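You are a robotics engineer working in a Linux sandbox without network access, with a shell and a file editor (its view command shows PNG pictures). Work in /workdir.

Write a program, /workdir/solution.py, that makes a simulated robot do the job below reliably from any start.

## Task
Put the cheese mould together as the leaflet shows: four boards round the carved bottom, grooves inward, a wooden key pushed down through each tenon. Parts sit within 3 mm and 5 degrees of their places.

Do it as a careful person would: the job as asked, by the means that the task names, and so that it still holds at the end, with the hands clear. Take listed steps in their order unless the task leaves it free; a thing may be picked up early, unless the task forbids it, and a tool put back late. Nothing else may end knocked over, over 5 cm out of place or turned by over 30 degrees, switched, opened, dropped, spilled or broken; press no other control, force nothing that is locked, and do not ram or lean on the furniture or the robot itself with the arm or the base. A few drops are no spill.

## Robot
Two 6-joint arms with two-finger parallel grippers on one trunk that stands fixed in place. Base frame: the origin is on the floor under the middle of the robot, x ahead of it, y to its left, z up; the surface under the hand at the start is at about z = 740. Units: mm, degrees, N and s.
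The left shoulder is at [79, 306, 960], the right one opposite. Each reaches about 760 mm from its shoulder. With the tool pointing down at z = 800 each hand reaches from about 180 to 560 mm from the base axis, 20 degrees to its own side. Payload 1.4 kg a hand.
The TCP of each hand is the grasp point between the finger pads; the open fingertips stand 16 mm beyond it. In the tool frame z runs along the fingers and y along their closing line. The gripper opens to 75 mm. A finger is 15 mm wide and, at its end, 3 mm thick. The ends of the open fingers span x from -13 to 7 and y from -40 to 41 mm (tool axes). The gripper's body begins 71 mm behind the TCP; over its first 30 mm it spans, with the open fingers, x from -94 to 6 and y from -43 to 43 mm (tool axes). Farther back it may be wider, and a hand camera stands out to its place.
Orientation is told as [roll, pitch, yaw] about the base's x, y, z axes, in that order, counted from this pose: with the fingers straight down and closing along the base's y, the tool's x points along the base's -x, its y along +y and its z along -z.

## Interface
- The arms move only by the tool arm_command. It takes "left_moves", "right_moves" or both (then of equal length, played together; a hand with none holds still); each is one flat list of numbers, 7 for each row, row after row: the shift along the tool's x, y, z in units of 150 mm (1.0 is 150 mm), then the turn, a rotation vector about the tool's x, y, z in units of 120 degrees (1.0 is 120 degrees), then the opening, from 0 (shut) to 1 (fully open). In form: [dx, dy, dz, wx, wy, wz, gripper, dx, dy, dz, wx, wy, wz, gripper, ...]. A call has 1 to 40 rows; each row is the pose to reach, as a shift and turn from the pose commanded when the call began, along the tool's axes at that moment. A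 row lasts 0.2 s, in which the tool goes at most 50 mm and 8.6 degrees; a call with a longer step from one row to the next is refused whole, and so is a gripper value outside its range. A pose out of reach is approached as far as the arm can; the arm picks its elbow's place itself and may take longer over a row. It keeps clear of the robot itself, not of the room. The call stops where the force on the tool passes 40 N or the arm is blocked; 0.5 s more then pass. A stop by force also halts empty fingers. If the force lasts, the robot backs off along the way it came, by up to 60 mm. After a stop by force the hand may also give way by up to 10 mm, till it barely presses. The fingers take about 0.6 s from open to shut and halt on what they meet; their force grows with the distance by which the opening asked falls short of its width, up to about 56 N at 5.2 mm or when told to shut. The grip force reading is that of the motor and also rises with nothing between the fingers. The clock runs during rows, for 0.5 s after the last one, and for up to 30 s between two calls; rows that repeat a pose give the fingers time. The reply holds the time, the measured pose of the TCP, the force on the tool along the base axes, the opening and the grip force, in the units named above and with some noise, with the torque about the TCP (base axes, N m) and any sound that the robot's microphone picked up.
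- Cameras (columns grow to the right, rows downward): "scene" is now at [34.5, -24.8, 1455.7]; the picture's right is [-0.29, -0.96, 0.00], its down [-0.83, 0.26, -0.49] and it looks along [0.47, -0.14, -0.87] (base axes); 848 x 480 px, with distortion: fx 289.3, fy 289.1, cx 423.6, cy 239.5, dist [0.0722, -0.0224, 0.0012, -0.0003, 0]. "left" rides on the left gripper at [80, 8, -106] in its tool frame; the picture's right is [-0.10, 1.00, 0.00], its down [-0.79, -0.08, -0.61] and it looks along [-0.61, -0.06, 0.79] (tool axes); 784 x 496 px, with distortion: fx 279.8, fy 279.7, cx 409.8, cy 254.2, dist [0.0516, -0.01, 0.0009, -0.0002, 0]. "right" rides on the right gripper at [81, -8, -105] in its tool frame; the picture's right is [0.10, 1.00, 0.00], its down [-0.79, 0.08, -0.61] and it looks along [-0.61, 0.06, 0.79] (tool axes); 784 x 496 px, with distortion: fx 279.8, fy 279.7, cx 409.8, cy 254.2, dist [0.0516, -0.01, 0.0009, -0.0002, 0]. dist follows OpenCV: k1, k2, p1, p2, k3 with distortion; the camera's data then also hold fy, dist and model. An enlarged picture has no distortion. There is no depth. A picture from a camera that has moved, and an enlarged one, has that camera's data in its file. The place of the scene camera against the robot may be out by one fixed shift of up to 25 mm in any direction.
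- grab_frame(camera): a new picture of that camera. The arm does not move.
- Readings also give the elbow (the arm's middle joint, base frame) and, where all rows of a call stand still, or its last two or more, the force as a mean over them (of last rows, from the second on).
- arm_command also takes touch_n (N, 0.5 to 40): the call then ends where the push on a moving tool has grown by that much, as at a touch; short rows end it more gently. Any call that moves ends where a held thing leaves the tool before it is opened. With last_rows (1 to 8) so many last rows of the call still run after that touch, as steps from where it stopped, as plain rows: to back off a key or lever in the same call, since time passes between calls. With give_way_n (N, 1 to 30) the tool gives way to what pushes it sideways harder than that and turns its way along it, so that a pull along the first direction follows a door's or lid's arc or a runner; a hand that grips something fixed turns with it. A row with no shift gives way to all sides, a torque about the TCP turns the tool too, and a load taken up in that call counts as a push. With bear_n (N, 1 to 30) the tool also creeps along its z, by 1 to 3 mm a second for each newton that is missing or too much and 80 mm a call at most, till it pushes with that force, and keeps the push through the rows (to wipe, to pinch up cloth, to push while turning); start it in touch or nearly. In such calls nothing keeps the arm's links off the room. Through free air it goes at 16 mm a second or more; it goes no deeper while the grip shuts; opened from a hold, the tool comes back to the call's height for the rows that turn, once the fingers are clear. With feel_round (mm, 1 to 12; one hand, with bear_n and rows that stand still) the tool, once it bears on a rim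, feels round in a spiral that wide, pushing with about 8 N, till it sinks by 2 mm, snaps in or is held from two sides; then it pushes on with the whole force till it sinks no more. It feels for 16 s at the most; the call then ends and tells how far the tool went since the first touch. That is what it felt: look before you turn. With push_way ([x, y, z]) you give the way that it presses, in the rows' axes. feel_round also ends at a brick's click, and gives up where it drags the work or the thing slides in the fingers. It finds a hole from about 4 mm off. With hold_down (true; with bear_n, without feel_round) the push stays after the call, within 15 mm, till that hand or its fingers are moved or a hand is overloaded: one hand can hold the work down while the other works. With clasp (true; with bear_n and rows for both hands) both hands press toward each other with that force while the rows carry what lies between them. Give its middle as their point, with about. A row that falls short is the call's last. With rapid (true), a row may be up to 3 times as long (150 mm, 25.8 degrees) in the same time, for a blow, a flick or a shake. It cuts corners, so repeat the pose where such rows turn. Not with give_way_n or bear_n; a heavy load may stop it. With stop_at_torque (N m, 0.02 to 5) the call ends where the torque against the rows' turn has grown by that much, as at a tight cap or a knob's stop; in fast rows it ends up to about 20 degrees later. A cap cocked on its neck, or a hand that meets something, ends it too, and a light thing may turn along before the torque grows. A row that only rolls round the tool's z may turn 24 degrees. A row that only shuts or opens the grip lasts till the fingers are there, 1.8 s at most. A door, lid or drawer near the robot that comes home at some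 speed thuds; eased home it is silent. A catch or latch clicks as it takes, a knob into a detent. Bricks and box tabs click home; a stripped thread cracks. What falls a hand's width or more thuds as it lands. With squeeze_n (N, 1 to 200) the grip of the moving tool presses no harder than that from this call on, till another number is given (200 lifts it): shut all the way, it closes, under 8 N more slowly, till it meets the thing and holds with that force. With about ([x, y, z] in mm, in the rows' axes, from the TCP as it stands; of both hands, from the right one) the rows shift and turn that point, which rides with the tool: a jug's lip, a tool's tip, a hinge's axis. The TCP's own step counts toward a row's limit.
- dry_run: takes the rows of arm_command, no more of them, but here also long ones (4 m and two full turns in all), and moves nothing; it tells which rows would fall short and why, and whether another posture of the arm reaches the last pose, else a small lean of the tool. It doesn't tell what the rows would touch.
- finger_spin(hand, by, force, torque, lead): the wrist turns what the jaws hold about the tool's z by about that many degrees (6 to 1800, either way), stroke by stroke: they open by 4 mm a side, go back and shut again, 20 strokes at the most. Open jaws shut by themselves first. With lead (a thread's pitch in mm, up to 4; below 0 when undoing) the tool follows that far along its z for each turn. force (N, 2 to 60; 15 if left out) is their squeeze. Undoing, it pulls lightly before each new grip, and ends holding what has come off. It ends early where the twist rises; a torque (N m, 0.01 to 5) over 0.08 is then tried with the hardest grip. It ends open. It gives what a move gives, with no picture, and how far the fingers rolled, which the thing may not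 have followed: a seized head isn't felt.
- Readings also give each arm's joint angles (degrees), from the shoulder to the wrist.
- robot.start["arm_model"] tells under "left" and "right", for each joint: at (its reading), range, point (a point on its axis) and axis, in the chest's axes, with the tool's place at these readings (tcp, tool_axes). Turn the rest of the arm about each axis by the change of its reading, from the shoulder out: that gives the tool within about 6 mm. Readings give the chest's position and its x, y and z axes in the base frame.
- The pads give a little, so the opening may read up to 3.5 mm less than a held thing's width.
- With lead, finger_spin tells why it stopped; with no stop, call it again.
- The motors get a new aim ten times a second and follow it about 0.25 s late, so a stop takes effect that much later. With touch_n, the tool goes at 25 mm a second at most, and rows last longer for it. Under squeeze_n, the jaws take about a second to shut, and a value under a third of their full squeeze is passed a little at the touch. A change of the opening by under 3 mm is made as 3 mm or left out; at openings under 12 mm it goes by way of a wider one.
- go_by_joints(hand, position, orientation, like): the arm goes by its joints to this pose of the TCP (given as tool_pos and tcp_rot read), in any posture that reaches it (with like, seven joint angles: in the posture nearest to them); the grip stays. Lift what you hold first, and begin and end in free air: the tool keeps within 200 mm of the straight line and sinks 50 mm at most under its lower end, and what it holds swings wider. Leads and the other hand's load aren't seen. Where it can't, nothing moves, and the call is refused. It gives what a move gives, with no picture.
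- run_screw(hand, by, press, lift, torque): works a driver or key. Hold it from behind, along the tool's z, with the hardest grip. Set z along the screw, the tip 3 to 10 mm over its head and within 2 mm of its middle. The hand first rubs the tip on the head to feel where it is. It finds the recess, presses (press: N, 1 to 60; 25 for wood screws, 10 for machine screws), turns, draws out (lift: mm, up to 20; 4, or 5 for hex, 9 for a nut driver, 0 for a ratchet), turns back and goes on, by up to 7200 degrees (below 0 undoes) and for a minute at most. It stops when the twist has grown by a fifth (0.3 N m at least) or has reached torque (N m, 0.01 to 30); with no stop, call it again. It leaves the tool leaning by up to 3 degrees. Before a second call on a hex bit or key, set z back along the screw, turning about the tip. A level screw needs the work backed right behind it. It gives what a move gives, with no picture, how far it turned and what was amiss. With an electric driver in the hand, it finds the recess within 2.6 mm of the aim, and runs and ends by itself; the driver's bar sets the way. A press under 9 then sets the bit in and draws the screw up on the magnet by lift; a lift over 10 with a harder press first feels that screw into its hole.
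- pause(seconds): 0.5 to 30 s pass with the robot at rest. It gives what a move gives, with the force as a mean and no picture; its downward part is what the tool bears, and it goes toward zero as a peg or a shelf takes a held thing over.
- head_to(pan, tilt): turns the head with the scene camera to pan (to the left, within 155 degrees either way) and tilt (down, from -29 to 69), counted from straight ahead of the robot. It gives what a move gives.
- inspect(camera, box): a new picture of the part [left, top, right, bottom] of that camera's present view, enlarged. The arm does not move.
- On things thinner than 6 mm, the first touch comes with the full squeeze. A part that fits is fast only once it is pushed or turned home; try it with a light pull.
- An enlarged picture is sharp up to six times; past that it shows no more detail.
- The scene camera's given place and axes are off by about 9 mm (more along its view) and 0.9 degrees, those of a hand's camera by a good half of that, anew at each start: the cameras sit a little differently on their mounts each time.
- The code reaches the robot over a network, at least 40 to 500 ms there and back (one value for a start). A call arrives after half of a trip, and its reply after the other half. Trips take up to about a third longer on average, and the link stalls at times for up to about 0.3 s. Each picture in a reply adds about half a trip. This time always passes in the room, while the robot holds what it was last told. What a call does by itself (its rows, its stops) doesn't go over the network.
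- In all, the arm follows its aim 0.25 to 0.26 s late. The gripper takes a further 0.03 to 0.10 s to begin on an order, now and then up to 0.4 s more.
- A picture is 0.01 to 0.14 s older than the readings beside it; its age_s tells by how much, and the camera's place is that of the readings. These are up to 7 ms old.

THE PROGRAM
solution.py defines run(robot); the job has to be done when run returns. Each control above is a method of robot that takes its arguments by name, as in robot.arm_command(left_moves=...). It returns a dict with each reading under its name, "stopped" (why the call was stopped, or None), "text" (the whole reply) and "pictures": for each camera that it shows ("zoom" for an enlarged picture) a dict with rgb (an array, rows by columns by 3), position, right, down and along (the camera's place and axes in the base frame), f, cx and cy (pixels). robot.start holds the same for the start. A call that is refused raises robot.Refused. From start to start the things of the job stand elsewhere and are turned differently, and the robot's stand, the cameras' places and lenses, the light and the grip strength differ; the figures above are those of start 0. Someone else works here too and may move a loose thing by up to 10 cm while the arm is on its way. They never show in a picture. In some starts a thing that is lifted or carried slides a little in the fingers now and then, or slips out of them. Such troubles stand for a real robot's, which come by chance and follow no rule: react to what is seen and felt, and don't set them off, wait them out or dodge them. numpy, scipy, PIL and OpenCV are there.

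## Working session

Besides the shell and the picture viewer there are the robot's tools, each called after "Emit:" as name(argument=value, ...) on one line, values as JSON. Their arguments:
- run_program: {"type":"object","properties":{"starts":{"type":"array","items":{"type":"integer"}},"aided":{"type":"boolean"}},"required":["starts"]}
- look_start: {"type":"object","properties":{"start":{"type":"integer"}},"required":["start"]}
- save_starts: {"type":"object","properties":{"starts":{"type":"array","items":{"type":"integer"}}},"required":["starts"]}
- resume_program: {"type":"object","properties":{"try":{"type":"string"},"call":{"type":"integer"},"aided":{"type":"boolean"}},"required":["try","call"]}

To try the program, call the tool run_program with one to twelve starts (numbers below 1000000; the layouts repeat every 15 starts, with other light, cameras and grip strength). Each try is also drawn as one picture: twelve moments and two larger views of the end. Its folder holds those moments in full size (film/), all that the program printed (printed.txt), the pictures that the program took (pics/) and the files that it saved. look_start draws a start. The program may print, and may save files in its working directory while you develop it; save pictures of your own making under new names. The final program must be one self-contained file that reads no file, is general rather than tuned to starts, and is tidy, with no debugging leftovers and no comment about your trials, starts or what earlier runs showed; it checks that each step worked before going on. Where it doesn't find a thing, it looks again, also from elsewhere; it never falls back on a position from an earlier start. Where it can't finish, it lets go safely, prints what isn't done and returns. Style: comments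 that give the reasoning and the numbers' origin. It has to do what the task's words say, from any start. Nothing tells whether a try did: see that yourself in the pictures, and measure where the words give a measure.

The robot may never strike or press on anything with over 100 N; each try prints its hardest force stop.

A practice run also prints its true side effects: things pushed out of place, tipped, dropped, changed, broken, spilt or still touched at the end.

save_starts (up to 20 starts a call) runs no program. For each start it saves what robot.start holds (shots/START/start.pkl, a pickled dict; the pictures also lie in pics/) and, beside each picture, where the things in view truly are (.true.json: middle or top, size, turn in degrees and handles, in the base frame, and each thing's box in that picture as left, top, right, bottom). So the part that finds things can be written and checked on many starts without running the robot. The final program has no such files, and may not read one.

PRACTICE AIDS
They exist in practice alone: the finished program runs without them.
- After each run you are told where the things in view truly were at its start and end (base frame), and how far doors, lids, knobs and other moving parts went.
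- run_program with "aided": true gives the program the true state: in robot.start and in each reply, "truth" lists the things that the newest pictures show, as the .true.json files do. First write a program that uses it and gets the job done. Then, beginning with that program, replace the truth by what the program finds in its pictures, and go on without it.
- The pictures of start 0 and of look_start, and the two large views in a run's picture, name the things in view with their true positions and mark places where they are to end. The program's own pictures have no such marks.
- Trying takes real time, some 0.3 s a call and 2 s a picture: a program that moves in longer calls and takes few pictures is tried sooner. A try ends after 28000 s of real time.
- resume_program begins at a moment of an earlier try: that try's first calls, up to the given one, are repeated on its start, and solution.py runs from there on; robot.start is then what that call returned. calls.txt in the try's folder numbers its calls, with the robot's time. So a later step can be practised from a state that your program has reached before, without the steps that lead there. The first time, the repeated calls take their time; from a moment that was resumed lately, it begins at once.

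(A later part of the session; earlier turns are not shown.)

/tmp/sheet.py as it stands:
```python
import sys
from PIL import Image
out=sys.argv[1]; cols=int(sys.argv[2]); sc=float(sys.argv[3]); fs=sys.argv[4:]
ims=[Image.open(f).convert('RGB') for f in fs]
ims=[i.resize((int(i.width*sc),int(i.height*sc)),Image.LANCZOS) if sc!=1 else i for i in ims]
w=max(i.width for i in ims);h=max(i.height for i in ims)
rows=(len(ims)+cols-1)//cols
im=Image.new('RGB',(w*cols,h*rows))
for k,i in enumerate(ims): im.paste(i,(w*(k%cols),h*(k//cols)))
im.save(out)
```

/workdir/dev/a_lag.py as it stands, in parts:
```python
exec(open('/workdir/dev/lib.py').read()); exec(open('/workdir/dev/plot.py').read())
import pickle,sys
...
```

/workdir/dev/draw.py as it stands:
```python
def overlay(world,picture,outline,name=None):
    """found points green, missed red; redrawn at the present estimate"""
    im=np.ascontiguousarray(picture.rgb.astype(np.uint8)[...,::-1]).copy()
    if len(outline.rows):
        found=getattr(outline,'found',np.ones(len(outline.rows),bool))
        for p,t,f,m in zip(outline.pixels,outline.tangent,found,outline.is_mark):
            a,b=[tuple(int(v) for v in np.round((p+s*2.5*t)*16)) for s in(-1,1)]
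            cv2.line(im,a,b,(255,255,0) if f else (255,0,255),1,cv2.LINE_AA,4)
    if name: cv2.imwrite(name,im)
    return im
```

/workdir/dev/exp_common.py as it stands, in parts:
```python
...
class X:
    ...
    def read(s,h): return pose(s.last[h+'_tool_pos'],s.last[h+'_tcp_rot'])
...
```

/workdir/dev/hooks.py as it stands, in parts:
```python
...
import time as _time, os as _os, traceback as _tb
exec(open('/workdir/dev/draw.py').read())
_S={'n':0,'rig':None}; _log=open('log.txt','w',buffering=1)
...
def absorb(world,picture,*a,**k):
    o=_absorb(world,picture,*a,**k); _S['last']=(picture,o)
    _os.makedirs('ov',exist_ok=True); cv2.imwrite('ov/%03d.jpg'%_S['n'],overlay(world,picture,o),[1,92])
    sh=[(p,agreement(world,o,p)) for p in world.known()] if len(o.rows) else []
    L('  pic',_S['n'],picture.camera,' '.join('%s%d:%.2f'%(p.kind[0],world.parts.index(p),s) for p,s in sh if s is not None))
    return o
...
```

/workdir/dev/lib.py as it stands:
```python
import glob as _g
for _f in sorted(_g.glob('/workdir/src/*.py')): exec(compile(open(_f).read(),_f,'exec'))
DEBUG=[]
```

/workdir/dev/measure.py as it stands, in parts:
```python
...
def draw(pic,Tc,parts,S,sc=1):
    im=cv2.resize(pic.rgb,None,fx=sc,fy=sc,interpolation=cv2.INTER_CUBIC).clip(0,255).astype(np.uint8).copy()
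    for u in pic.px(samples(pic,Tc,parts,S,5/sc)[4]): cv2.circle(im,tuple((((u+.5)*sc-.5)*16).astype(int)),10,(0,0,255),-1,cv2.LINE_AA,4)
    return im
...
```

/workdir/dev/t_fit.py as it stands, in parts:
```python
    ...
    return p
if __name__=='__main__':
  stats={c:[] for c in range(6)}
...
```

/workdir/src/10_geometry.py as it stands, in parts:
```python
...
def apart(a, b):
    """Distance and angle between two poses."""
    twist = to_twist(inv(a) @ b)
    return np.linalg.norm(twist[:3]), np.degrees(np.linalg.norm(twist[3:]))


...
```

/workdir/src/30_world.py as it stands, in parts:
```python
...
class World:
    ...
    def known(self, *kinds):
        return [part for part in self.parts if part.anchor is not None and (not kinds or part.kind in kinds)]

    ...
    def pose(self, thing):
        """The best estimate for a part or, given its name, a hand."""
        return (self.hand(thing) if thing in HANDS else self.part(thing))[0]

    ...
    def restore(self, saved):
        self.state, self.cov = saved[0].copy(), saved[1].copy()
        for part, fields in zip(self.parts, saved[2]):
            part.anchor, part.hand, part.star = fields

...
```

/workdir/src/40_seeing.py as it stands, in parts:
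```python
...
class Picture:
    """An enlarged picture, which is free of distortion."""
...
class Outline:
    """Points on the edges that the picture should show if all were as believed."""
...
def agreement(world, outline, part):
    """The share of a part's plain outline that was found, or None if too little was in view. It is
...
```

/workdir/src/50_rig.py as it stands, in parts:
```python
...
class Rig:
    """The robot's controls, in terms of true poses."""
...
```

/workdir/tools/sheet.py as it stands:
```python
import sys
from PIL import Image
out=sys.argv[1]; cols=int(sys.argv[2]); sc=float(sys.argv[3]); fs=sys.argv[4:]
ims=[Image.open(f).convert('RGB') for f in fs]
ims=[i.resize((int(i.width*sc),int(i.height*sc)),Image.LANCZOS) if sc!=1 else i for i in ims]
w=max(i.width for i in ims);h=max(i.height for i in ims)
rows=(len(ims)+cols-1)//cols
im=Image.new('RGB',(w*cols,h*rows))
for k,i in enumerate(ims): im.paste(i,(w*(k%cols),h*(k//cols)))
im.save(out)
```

```bash
cd /workdir; sed -n '/^DRAG/,$p' runs/016_start34/log.txt | cut -c1-170 | head -150
```

```text
DRAG
  mv left 4 t67 [410.6 267.5 904.4] lag [-1.4 -0.5 -3.7] F [-0.4 -0.5 -1.8] w 37.7  
  mv left 13 t70 [191.0 540.9 963.3] lag [0.9 0.9 -1.7] F [3.2 5.2 2.2] w 37.7  
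  mv right 22 t76 [468.4 -84.0 907.0] lag [0.6 -0.2 2.1] F [-0.5 -0.5 0.3] w 75.0  
  pic 34 right b0:1.00 t2:0.97
  mv right 5 t78 [480.6 -83.5 786.9] lag [0.4 2.2 3.6] F [-8.2 -3.4 1.4] w 75.0  
  mv right 1 t78 [476.9 -91.2 787.2] lag [-2.6 -0.0 -4.1] F [11.2 5.7 -1.5] w 75.0  
  pic 35 right b0:0.99
  mv right 6 t80 [480.5 -88.5 774.9] lag [1.3 0.7 14.5] F [-8.2 -4.1 4.2] w 75.0  
  mv right 9 t83 [415.2 -31.4 778.3] lag [17.3 -2.0 18.7] F [4.5 0.2 5.4] w 75.0  
  pic 36 right b0:0.99
  mv right 6 t85 [359.4 0.1 780.0] lag [17.9 3.9 17.6] F [6.2 1.4 6.4] w 74.9  
  pic 37 right b0:0.99
  mv right 1 t86 [357.9 -1.7 780.3] lag [20.7 8.8 18.7] F [4.1 1.0 5.9] w 74.8  
  pic 38 right b0:0.99
  mv right 1 t87 [356.7 -2.8 781.7] lag [23.4 13.5 20.1] F [6.0 4.1 4.8] w 74.8  
  pic 39 right b0:1.00
  mv right 1 t88 [354.5 -4.9 781.9] lag [25.0 16.9 20.6] F [5.1 3.3 4.1] w 74.8  
  pic 40 right b0:0.99
  mv right 7 t90 [353.9 -6.8 784.2] lag [-0.8 -1.4 -1.6] F [-0.8 -0.9 0.5] w 75.0  
  mv right 2 t91 [354.2 -6.6 832.7] lag [-0.8 -1.3 -3.6] F [-0.1 0.0 -1.2] w 75.0  
  pic 41 right b0:1.00
PICK tenon2@[548.0 -231.4 740.0] right c1.2 o38
  mv right 3 t92 [352.8 -9.1 906.5] lag [-1.2 -2.9 -3.5] F [-2.0 -1.9 -2.9] w 75.0  
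  mv right 13 t96 [530.7 -234.0 902.5] lag [-2.3 1.6 -2.6] F [2.3 -0.5 -0.2] w 37.9  
  pic 42 right t2:0.92 m4:0.98
  mv right 3 t97 [537.5 -232.4 838.1] lag [0.0 0.6 2.9] F [1.3 0.8 1.6] w 37.9  
  mv right 1 t98 [532.2 -236.3 831.7] lag [-2.3 0.6 -6.9] F [2.2 0.5 -0.1] w 37.9  
  pic 43 right t2:0.83 m4:0.97
  mv right 1 t99 [537.2 -235.8 824.4] lag [-0.5 0.6 2.5] F [-2.0 -0.5 0.6] w 37.9  
  mv right 1 t100 [537.1 -235.1 821.6] lag [1.4 1.2 2.9] F [0.4 -0.1 1.2] w 37.9  
  mv right 2 t101 [542.1 -232.7 785.1] lag [-1.9 0.8 0.8] F [-12.6 -3.3 1.0] w 37.9  
  pic 44 right t2:0.80
  mv right 2 t102 [543.5 -234.9 785.8] lag [-0.8 -0.1 0.8] F [-4.0 -1.0 -0.1] w 17.5  
  mv right 4 t104 [541.3 -234.6 821.2] lag [-3.3 -0.4 -8.7] F [3.6 0.7 -1.9] w 17.5  
  pic 45 right t2:0.79 m4:0.98
SEAT_TENON_BOARD tenon2@[544.1 -234.4 775.1] 1
  mv right 4 t105 [544.8 -233.2 910.0] lag [-0.4 0.7 -3.0] F [-13.4 -2.0 -4.3] w 17.5  
  mv right 13 t109 [269.8 -5.8 901.6] lag [3.8 -2.5 -3.5] F [4.8 7.6 0.5] w 17.5  
  pic 46 right b0:0.94 t1:0.93 t2:0.78 m3:0.98 h5:0.98 k7:0.86 k8:0.98
  mv right 4 t110 [264.6 -1.7 826.6] lag [1.1 -2.9 0.9] F [1.9 1.7 0.7] w 17.5  
  pic 47 right b0:0.94 t2:0.79 m3:0.93 h5:0.97 k7:0.97 k8:0.98
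  mv right 2 t111 [265.9 -1.4 795.8] lag [0.6 -1.2 -0.4] F [-0.4 0.0 0.9] w 17.5  
  pic 48 right b0:0.92 t2:0.79 m3:0.89 h5:0.99 k8:0.98
  mv right 3 t113 [266.0 -4.0 788.2] lag [-0.6 -0.3 0.3] F [-1.5 -1.3 0.7] w 17.5  
  pic 49 right b0:0.87 t2:0.79 h5:0.97
  >> tenon [21.8] [-2.2 -21.8 1.0][0.1 0.0 0.4]
  mv right 4 t114 [279.6 -5.1 787.4] lag [-1.8 -1.5 -1.6] F [-3.2 -3.0 -0.1] w 17.5  
  pic 50 right b0:0.96 t2:0.78 h5:0.97
  >> tenon [8.2] [-0.8 -8.2 0.4][-0.1 0.3 -0.3]
  mv right 3 t116 [289.3 -5.7 787.4] lag [-2.1 -1.8 -1.6] F [-3.2 -1.5 -0.3] w 17.5  
  pic 51 right b0:1.00 t2:0.79 h5:0.96
  >> tenon [-0.4] [-0.5 0.4 0.5][-0.3 -0.0 -0.1]
RELEASE tenon2@[289.0 -1.7 740.5]
  mv right 2 t117 [289.3 -5.5 787.4] lag [-2.0 -1.8 -1.4] F [-1.4 -0.3 0.6] w 38.5  
  mv right 4 t118 [289.4 -19.0 832.7] lag [-1.5 -0.7 -4.9] F [0.8 0.6 -1.6] w 38.5  
  pic 52 right b0:0.99 t2:0.98 h5:0.94
PICK tenon1@[409.5 296.9 740.0] left c1.2 o38
  mv right 3 t120 [290.0 -19.0 906.5] lag [-0.9 -1.0 -4.7] F [-1.3 0.1 -0.5] w 38.5  
  mv right 21 t125 [190.4 -540.1 964.2] lag [0.6 -0.4 -0.7] F [3.1 -3.6 1.3] w 38.5  
  mv left 13 t129 [406.8 314.5 904.5] lag [-2.8 2.1 -0.6] F [-0.6 0.0 0.3] w 37.7  
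  pic 53 left t1:0.92 m3:0.97 h5:0.99 k7:0.94 k8:0.97
  mv left 3 t130 [408.4 310.3 834.9] lag [0.1 1.5 2.3] F [-7.1 -0.9 1.0] w 37.7  
  pic 54 left t1:0.88 m3:0.97 h5:0.99 k7:0.93 k8:0.97
  mv left 1 t131 [408.8 309.1 821.6] lag [0.4 0.2 2.5] F [-6.0 0.1 0.7] w 37.7  
  mv left 2 t132 [410.5 301.6 784.9] lag [1.9 0.2 1.6] F [0.6 1.3 1.6] w 37.7  
  pic 55 left t1:0.92 m3:0.97 h5:0.98 k8:0.97
  mv left 2 t133 [408.9 301.3 784.9] lag [1.7 0.2 1.7] F [-0.2 0.3 0.7] w 17.5  
  mv left 4 t135 [405.4 302.0 823.2] lag [-2.4 0.4 -4.9] F [0.3 0.5 -2.8] w 17.5  
  pic 56 left t1:0.92 m3:0.97 h5:0.96 k7:0.94 k8:0.97
SEAT_TENON_BOARD tenon1@[404.8 297.8 778.5] 0
  mv left 4 t136 [406.2 301.6 905.4] lag [-1.6 -0.0 -4.6] F [-5.7 0.7 -2.7] w 17.5  
  mv left 10 t139 [441.4 6.3 904.3] lag [-0.7 0.1 -0.7] F [-7.4 6.9 -3.3] w 17.5  
  pic 57 left b0:1.00 t1:0.92 t2:0.93
  mv left 5 t141 [438.4 7.1 824.3] lag [-0.5 0.2 1.4] F [0.5 -0.7 1.1] w 17.5  
  pic 58 left b0:0.99 t1:0.92 t2:0.92
  mv left 2 t142 [441.8 6.0 793.5] lag [-0.2 -0.9 0.2] F [7.9 -5.2 -0.8] w 17.5  
  pic 59 left b0:0.98 t1:0.92 t2:0.91
  mv left 2 t143 [441.4 6.3 786.9] lag [-1.3 -1.5 0.3] F [4.9 -4.7 -1.9] w 17.5  
  pic 60 left b0:1.00 t1:0.92 t2:0.99
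  >> tenon [18.5 -0. ] [-0.6 -18.5 0.8][-0.1 -0.1 -0.2]
  mv left 3 t145 [432.1 8.0 786.8] lag [-0.8 3.1 -5.5] F [9.6 -6.0 -2.6] w 17.5  
  pic 61 left b0:0.99 t1:0.92 t2:0.99
  >> tenon [11.5 -0. ] [2.6 -11.5 0.4][-0.2 0.0 0.3]
  mv left 1 t146 [429.5 6.7 784.9] lag [-1.8 3.4 -6.6] F [-4.6 4.1 -1.8] w 17.5  
  pic 62 left b0:0.98 t1:0.92 t2:0.97
  >> tenon [ 6.9 -0. ] [0.0 -6.9 0.4][0.2 -0.0 0.2]
  mv left 2 t147 [421.3 5.1 785.9] lag [-0.9 2.9 -6.0] F [4.5 -2.9 -0.9] w 17.5  
  pic 63 left b0:1.00 t1:0.92 t2:0.99
  >> tenon [-0.  -0.3] [-1.1 0.0 0.2][-0.3 0.1 -0.1]
RELEASE tenon1@[422.5 1.6 740.2]
  mv left 2 t148 [421.6 5.1 786.5] lag [-0.6 2.9 -5.1] F [-0.2 0.0 -0.9] w 38.5  
  mv left 4 t150 [420.1 14.8 836.4] lag [-1.2 -0.3 -4.3] F [-0.4 0.2 -0.7] w 38.5  
  pic 64 left b0:1.00 t1:0.77 t2:0.98
PICK mortise4@[449.9 -350.4 740.0] right c0.2 o38
  mv left 3 t151 [420.5 14.0 904.8] lag [-0.6 -0.5 -5.5] F [-2.6 1.4 -1.9] w 38.5  
  mv left 23 t157 [191.2 542.2 964.5] lag [1.1 2.2 -0.4] F [-1.6 -3.8 -2.6] w 38.5  
  mv right 11 t160 [428.2 -347.1 905.8] lag [0.5 1.5 1.0] F [-5.2 -0.6 -0.2] w 38.5  
  pic 65 right m4:0.98 h6:0.96 k10:0.97
  mv right 3 t161 [428.1 -349.5 834.5] lag [0.7 0.5 1.8] F [2.0 0.4 1.5] w 38.5  
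  pic 66 right m4:0.98 h6:0.98
  mv right 1 t162 [427.5 -349.8 822.0] lag [0.2 0.7 2.0] F [1.3 0.6 1.9] w 38.5  
  mv right 2 t163 [430.0 -350.0 787.5] lag [0.5 0.0 3.7] F [2.2 0.7 0.8] w 38.5  
  mv right 1 t164 [426.9 -350.6 783.7] lag [-0.1 -1.3 1.4] F [-4.8 1.1 0.8] w 38.5  
  mv right 1 t165 [427.4 -349.3 784.5] lag [-0.8 -0.6 -2.1] F [-0.5 -0.1 -1.6] w 38.5  
  pic 67 right m4:0.98 h6:0.97
  mv right 2 t166 [427.3 -350.0 784.7] lag [-0.6 -1.2 -1.5] F [2.9 -0.6 0.7] w 17.6  
  mv right 4 t167 [425.0 -349.0 826.1] lag [-3.3 -0.0 -5.5] F [0.0 -0.6 -2.1] w 17.6  
  pic 68 right m4:0.99 h6:0.89
SEAT_MORTISE_BOARD mortise4@[446.6 -350.7 780.7] 0
  mv right 4 t169 [426.6 -348.9 904.8] lag [-2.0 0.3 -6.0] F [-4.3 0.4 -4.1] w 17.6  
  mv right 8 t171 [332.8 -123.2 900.9] lag [-2.0 0.1 -4.2] F [4.2 2.0 -0.4] w 17.6  
  pic 69 right b0:0.99 t1:0.88 t2:0.95 m4:0.99 h5:0.98
  mv right 5 t173 [337.8 -119.4 823.2] lag [-1.3 0.5 -1.2] F [1.2 -0.1 1.4] w 17.6  
  pic 70 right b0:0.99 t1:0.98 t2:0.97 m4:0.99 h5:0.98
  mv right 2 t174 [336.0 -123.1 795.8] lag [-0.4 -1.2 -0.5] F [-5.7 -1.4 -0.5] w 17.6  
  pic 71 right b0:0.99 t1:0.97 t2:0.99 m4:0.99 h5:0.97
  mv right 3 t176 [334.0 -122.4 786.6] lag [-1.2 -0.7 -0.6] F [0.1 0.2 -1.2] w 17.6  
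  pic 72 right b0:1.00 t1:0.98 t2:0.99 m4:0.99 h5:0.91
  >> mortise [-20.7 -13.2] [-2.2 -56.8 1.0][0.0 -0.1 -4.3] [-0.2  0.8] []
  mv right 5 t177 [337.8 -112.8 785.7] lag [-0.7 -2.9 -2.8] F [-1.6 -1.9 -1.7] w 17.6  
  pic 73 right b0:1.00 t1:0.97 t2:0.97 m4:0.99 h5:0.98 k7:0.96
  >> mortise [-11.5  -3.4] [3.5 -47.8 0.4][0.1 -0.1 -4.8] [-5.7 -4.2] []
  mv right 2 t179 [334.7 -113.7 786.0] lag [-0.3 -0.7 -1.7] F [0.6 -0.3 -3.7] w 17.6  
  pic 74 right b0:0.99 t1:0.97 t2:0.99 m4:0.70 h5:0.96
  >> mortise [-1.4 -9.2] [-0.3 -45.5 0.3][0.0 0.0 2.0] [-0.3  1.3] []
  mv right 3 t180 [335.3 -109.5 786.5] lag [-1.2 -2.3 -1.9] F [-1.1 -1.2 -0.7] w 17.6  
  pic 75 right b0:1.00 t1:0.95 t2:0.82 m3:0.70 m4:0.89 h5:0.96
  >> mortise [ 1.7 -5. ] [0.0 -41.2 1.2][-0.0 0.2 2.2] [-1.4  0.8] []
  mv right 2 t181 [335.3 -107.6 785.6] lag [-2.2 -3.6 -1.8] F [-1.7 -1.8 -0.6] w 17.6  
  pic 76 right b0:0.99 t1:0.97 t2:0.98 m3:0.70 m4:0.70
  >> mortise [ 3.3 -4.5] [0.2 -39.1 0.2][-0.2 0.1 3.7] [-1.3  1. ] []
  mv right 1 t182 [335.0 -105.0 785.4] lag [-3.7 -3.4 -2.1] F [-3.3 -1.9 -1.5] w 17.6  
  pic 77 right b0:1.00 t1:0.16 t2:0.95 m3:0.91 m4:0.70
  pic 77 right b0:1.00 t1:0.96 t2:0.96 m3:0.91 m4:0.70
  >> mortise [ 2.1 -2.5] [0.5 -35.6 0.2][-0.1 -0.1 5.0] [-1.1  1. ] []
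  mv right 1 t183 [338.3 -103.5 786.1] lag [-1.8 -3.6 -1.8] F [-2.2 -2.4 -0.8] w 17.6  
  pic 78 right b0:1.00 t1:0.18 t2:0.97 m4:0.70
  pic 78 right b0:1.00 t1:0.96 t2:0.97 m4:0.70
  >> mortise [ 1.4 -3.5] [4.1 -33.0 0.9][-0.1 -0.3 7.6] [-0.6 -2.2] []
  mv right 2 t185 [335.1 -105.4 785.5] lag [-2.2 -1.0 -3.9] F [2.3 1.2 -2.0] w 17.6  
  pic 79 right b0:1.00 t1:0.97 t2:0.97 m3:0.70 m4:0.89
  >> mortise [-6.1 -0.1] [-0.7 -35.2 0.0][0.1 -0.1 3.1] [3.1 1.6] []
  mv right 2 t186 [335.4 -107.7 785.0] lag [-2.5 -0.5 -4.0] F [1.1 1.2 -1.5] w 17.6  
  pic 80 right b0:1.00 t1:0.96 t2:0.98 m3:0.70 m4:0.94
  >> mortise [-10.8  -2.2] [0.1 -38.6 -0.3][0.1 0.1 2.0] [2.  0.6] []
  mv right 3 t187 [336.8 -102.3 786.8] lag [-2.0 -2.6 -1.5] F [-2.1 -2.0 -1.1] w 17.6  
  pic 81 right b0:1.00 t1:0.96 t2:0.96 m3:0.70 m4:0.96
  >> mortise [-7.1  1.3] [2.8 -34.6 1.8][0.3 -0.2 1.5] [-1.3 -1.8] []
  mv right 4 t189 [335.9 -105.9 785.2] lag [0.4 1.7 0.4] F [3.8 3.0 -0.6] w 17.6  
```

```bash
cd /workdir; for s in 43 22; do sed -n '/^DRAG/,$p' runs/016_start$s/log.txt | cut -c1-170; done; tail -n 22 runs/016_start17/log.txt
```

```text
DRAG
  mv left 3 t72 [288.4 355.3 903.5] lag [-2.7 -0.5 -3.8] F [4.2 1.1 -0.6] w 38.5  
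  mv left 13 t75 [506.4 105.0 909.7] lag [-2.1 -1.2 4.8] F [1.7 -1.3 0.6] w 74.9  
  pic 32 left b0:0.99
  mv left 5 t77 [521.6 111.7 787.6] lag [0.4 -1.5 4.5] F [9.0 -5.0 -0.9] w 74.9  
  mv left 1 t78 [520.0 112.8 788.2] lag [-0.0 3.3 -4.7] F [10.0 -5.9 -2.0] w 74.9  
  mv left 1 t79 [516.9 109.1 789.4] lag [-1.9 2.1 -5.7] F [-3.0 2.6 -2.0] w 74.9  
  pic 33 left b0:1.00
  mv left 6 t81 [521.3 109.1 778.1] lag [2.1 1.0 15.3] F [-8.6 4.7 5.2] w 74.9  
  mv left 9 t84 [446.2 70.8 779.2] lag [20.7 0.4 16.6] F [2.5 -0.2 3.7] w 74.9  
  pic 34 left b0:0.14 t2:0.96 m4:0.97
  pic 34 left b0:0.12 t2:0.96 m4:0.97
  pic 34 left t2:0.96 m4:0.97
TROUBLE a bottom is not where it was in drag
DRAG
  mv left 3 t68 [317.3 328.3 903.1] lag [-2.9 -0.3 -4.2] F [0.8 0.3 -2.0] w 37.6  
  mv left 12 t71 [352.6 2.7 904.3] lag [1.0 0.6 -0.3] F [-5.7 6.9 -1.7] w 74.5  
  pic 31 left b0:0.98
  mv left 5 t73 [353.0 -6.8 790.3] lag [2.0 0.6 2.4] F [0.5 1.2 1.2] w 74.5  
  mv left 1 t73 [348.7 -2.0 786.6] lag [-1.2 2.1 -5.3] F [4.1 -5.1 -1.4] w 74.5  
  pic 32 left b0:1.00
  mv left 5 t75 [350.2 -2.5 776.6] lag [0.4 1.0 14.7] F [-2.8 4.9 5.7] w 74.5  
  mv left 8 t77 [371.2 5.8 779.3] lag [12.3 -19.8 21.6] F [1.6 -3.4 5.3] w 74.5  
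  pic 33 left b0:0.10
  pic 33 left b0:0.13
  pic 33 left 
TROUBLE a bottom is not where it was in drag
  mv right 2 t127 [279.8 -7.2 783.1] lag [1.2 3.2 1.2] F [1.3 2.8 -0.2] w 17.6  
  pic 46 right b0:0.97 t2:0.82
  >> tenon [7.4] [1.1 -7.4 -0.8][0.1 -0.1 -0.0]
  mv right 3 t129 [288.7 -6.1 782.7] lag [-2.2 0.1 -0.4] F [-4.4 -6.0 0.8] w 17.6  
  pic 47 right b0:0.98 t2:0.82
  >> tenon [-0.6] [-0.3 0.6 -0.8][0.0 -0.3 -0.1]
RELEASE tenon2@[288.9 -2.9 739.2]
  mv right 2 t130 [289.5 -6.1 782.9] lag [-1.3 0.1 -0.3] F [-1.4 -2.0 -0.9] w 38.4  
  mv right 4 t132 [289.1 -8.1 831.4] lag [-1.7 -0.4 -2.3] F [-0.2 -0.3 -2.8] w 38.4  
  pic 48 right b0:1.00 t2:0.82 m3:0.70
PARK tenon1@[594.0 -13.9 740.0] left c4.6 o38
PICK tenon1@[594.0 -13.9 740.0] left c4.6 o38
  mv right 3 t134 [288.8 -8.5 905.0] lag [-2.0 -0.8 -3.1] F [-1.3 -0.9 -3.0] w 38.4  
  mv right 22 t140 [191.9 -539.7 962.8] lag [2.0 0.2 -2.1] F [2.2 -1.2 0.2] w 38.4  
  mv left 26 t146 [550.5 54.5 906.1] lag [0.3 4.5 1.2] F [-7.6 3.2 -2.2] w 37.4  
  pic 49 left t1:0.97 m4:0.98
  mv left 4 t148 [550.8 42.2 825.3] lag [1.5 2.6 3.7] F [5.5 -0.1 2.2] w 37.4  
  mv left 1 t149 [550.0 47.5 823.5] lag [-2.7 -0.5 -6.5] F [8.4 -2.7 -1.1] w 37.4  
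  pic 50 left t1:0.45 m4:0.95
  pic 50 left t1:0.36 m4:0.95
  pic 50 left m4:0.95
TROUBLE a tenon is not where it was in pick
```

```bash
cd /workdir; python3 tools/sheet.py pics/s.png 2 1 runs/016_start34/ov/074.jpg runs/016_start34/ov/076.jpg runs/016_start17/ov/049.jpg runs/016_start17/ov/050.jpg
```

```text
(no output)
```

View /workdir/pics/s.png

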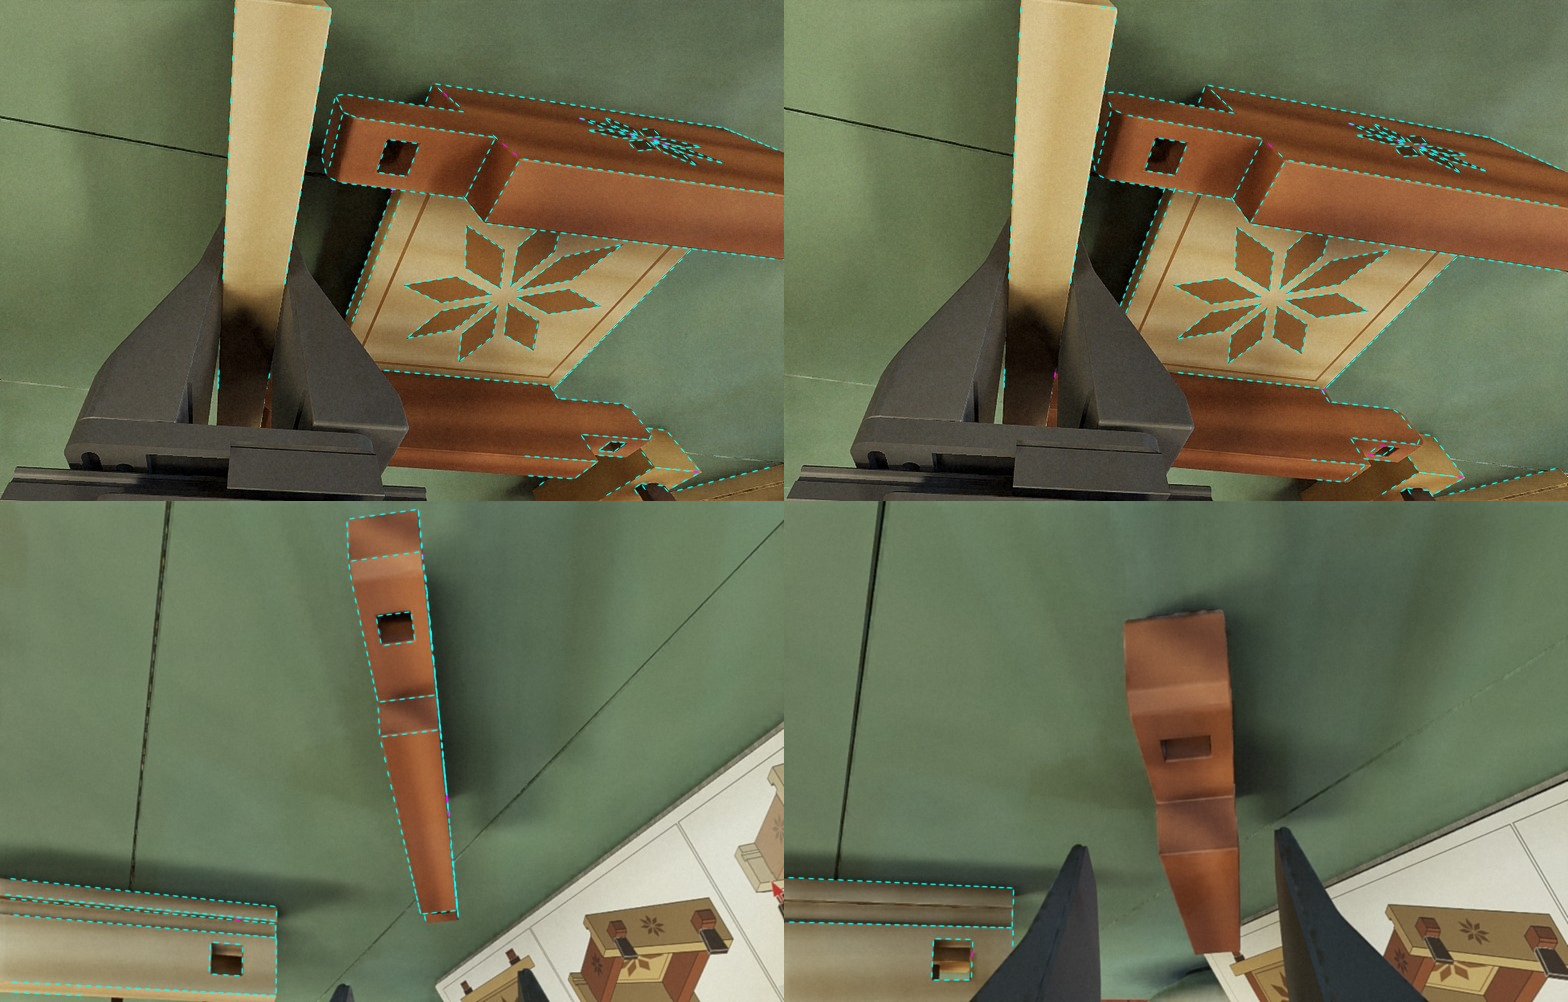

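```bash
cd /workdir; cat >> dev/hooks.py <<'EOF'
import pickle as _pk
_look=Rig.look
def _lk(self,camera,parts,*a,**k):
    w=self.world; tp=self.take_picture; keep={}
    def grab(*a,**k):
        p=tp(*a,**k)
        keep['d']=dict(saved=[w.state.copy(),w.cov.copy(),[(q.anchor,q.hand,q.star) for q in w.parts]],read=dict(w.read),width=dict(w.width),mount=w.mount,head=w.head,tt=dict(w.table_tint),
                       pic=dict(camera=p.camera,given=p.given,rgb=p.rgb.astype(np.uint8),size=p.size,focal=p.focal,centre=p.centre))
        return p
    self.take_picture=grab
    try: r=_look(self,camera,parts,*a,**k)
    finally: del self.take_picture
    if r or _S.get('keep'):
        _os.makedirs('dump',exist_ok=True); _pk.dump(keep['d'],open('dump/%03d.pkl'%_S['n'],'wb'))
    return r
Rig.look=_lk
_S['keep']=True
EOF
cat > dev/replay.py <<'EOF'
exec(open('/workdir/dev/lib.py').read()); exec(open('/workdir/dev/draw.py').read())
import pickle,sys,glob
np.set_printoptions(precision=2,suppress=True,linewidth=200)
_st=pickle.load(open(sorted(glob.glob('/workdir/shots/*/start.pkl'))[0],'rb'))
def load(run,n):
    d=pickle.load(open(f'/workdir/runs/{run}/dump/{int(n):03d}.pkl','rb'))
    w=World(_st); w.restore(d['saved']); w.read,w.width,w.mount,w.head,w.table_tint=d['read'],d['width'],d['mount'],d['head'],d['tt']
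    p=Picture.__new__(Picture); p.__dict__.update(d['pic']); p.rgb=p.rgb.astype(np.float32)
    return w,p
if __name__=='__main__':
    ims=[]
    for n in sys.argv[2:]:
        w,p=load(sys.argv[1],n); before={q:w.pose(q) for q in w.known()}
        o=Outline(w,p,w.known(),False); o.found[:]=True; ims.append(overlay(w,p,o))
        o=absorb(w,p); ims.append(overlay(w,p,o))
        print(n,[(q.kind[0]+str(w.parts.index(q)),round(agreement(w,o,q),2),np.round(apart(before[q],w.pose(q)),1).tolist()) for q in w.known() if agreement(w,o,q) is not None])
    cv2.imwrite('/workdir/pics/s.png',np.vstack([np.hstack([cv2.resize(i,(784,496)) for i in ims[k:k+2]]) for k in range(0,len(ims),2)]))
EOF
grep -n "" runs/016_start17/calls.txt | tail -n 12; du -sh runs; df -h /workdir | tail -1; nproc
```

```text
108:108 130.2 s arm_command
109:109 131.6 s arm_command
110:110 131.7 s inspect
111:111 133.8 s arm_command
112:112 138.5 s arm_command
113:113 139.5 s arm_command
114:114 144.2 s arm_command
115:115 146.1 s arm_command
116:116 146.2 s inspect
117:117 147.8 s arm_command
118:118 148.6 s arm_command
119:119 148.8 s inspect
894M	runs
/dev/vda        252G  2.9G   79G   4% /
2
```

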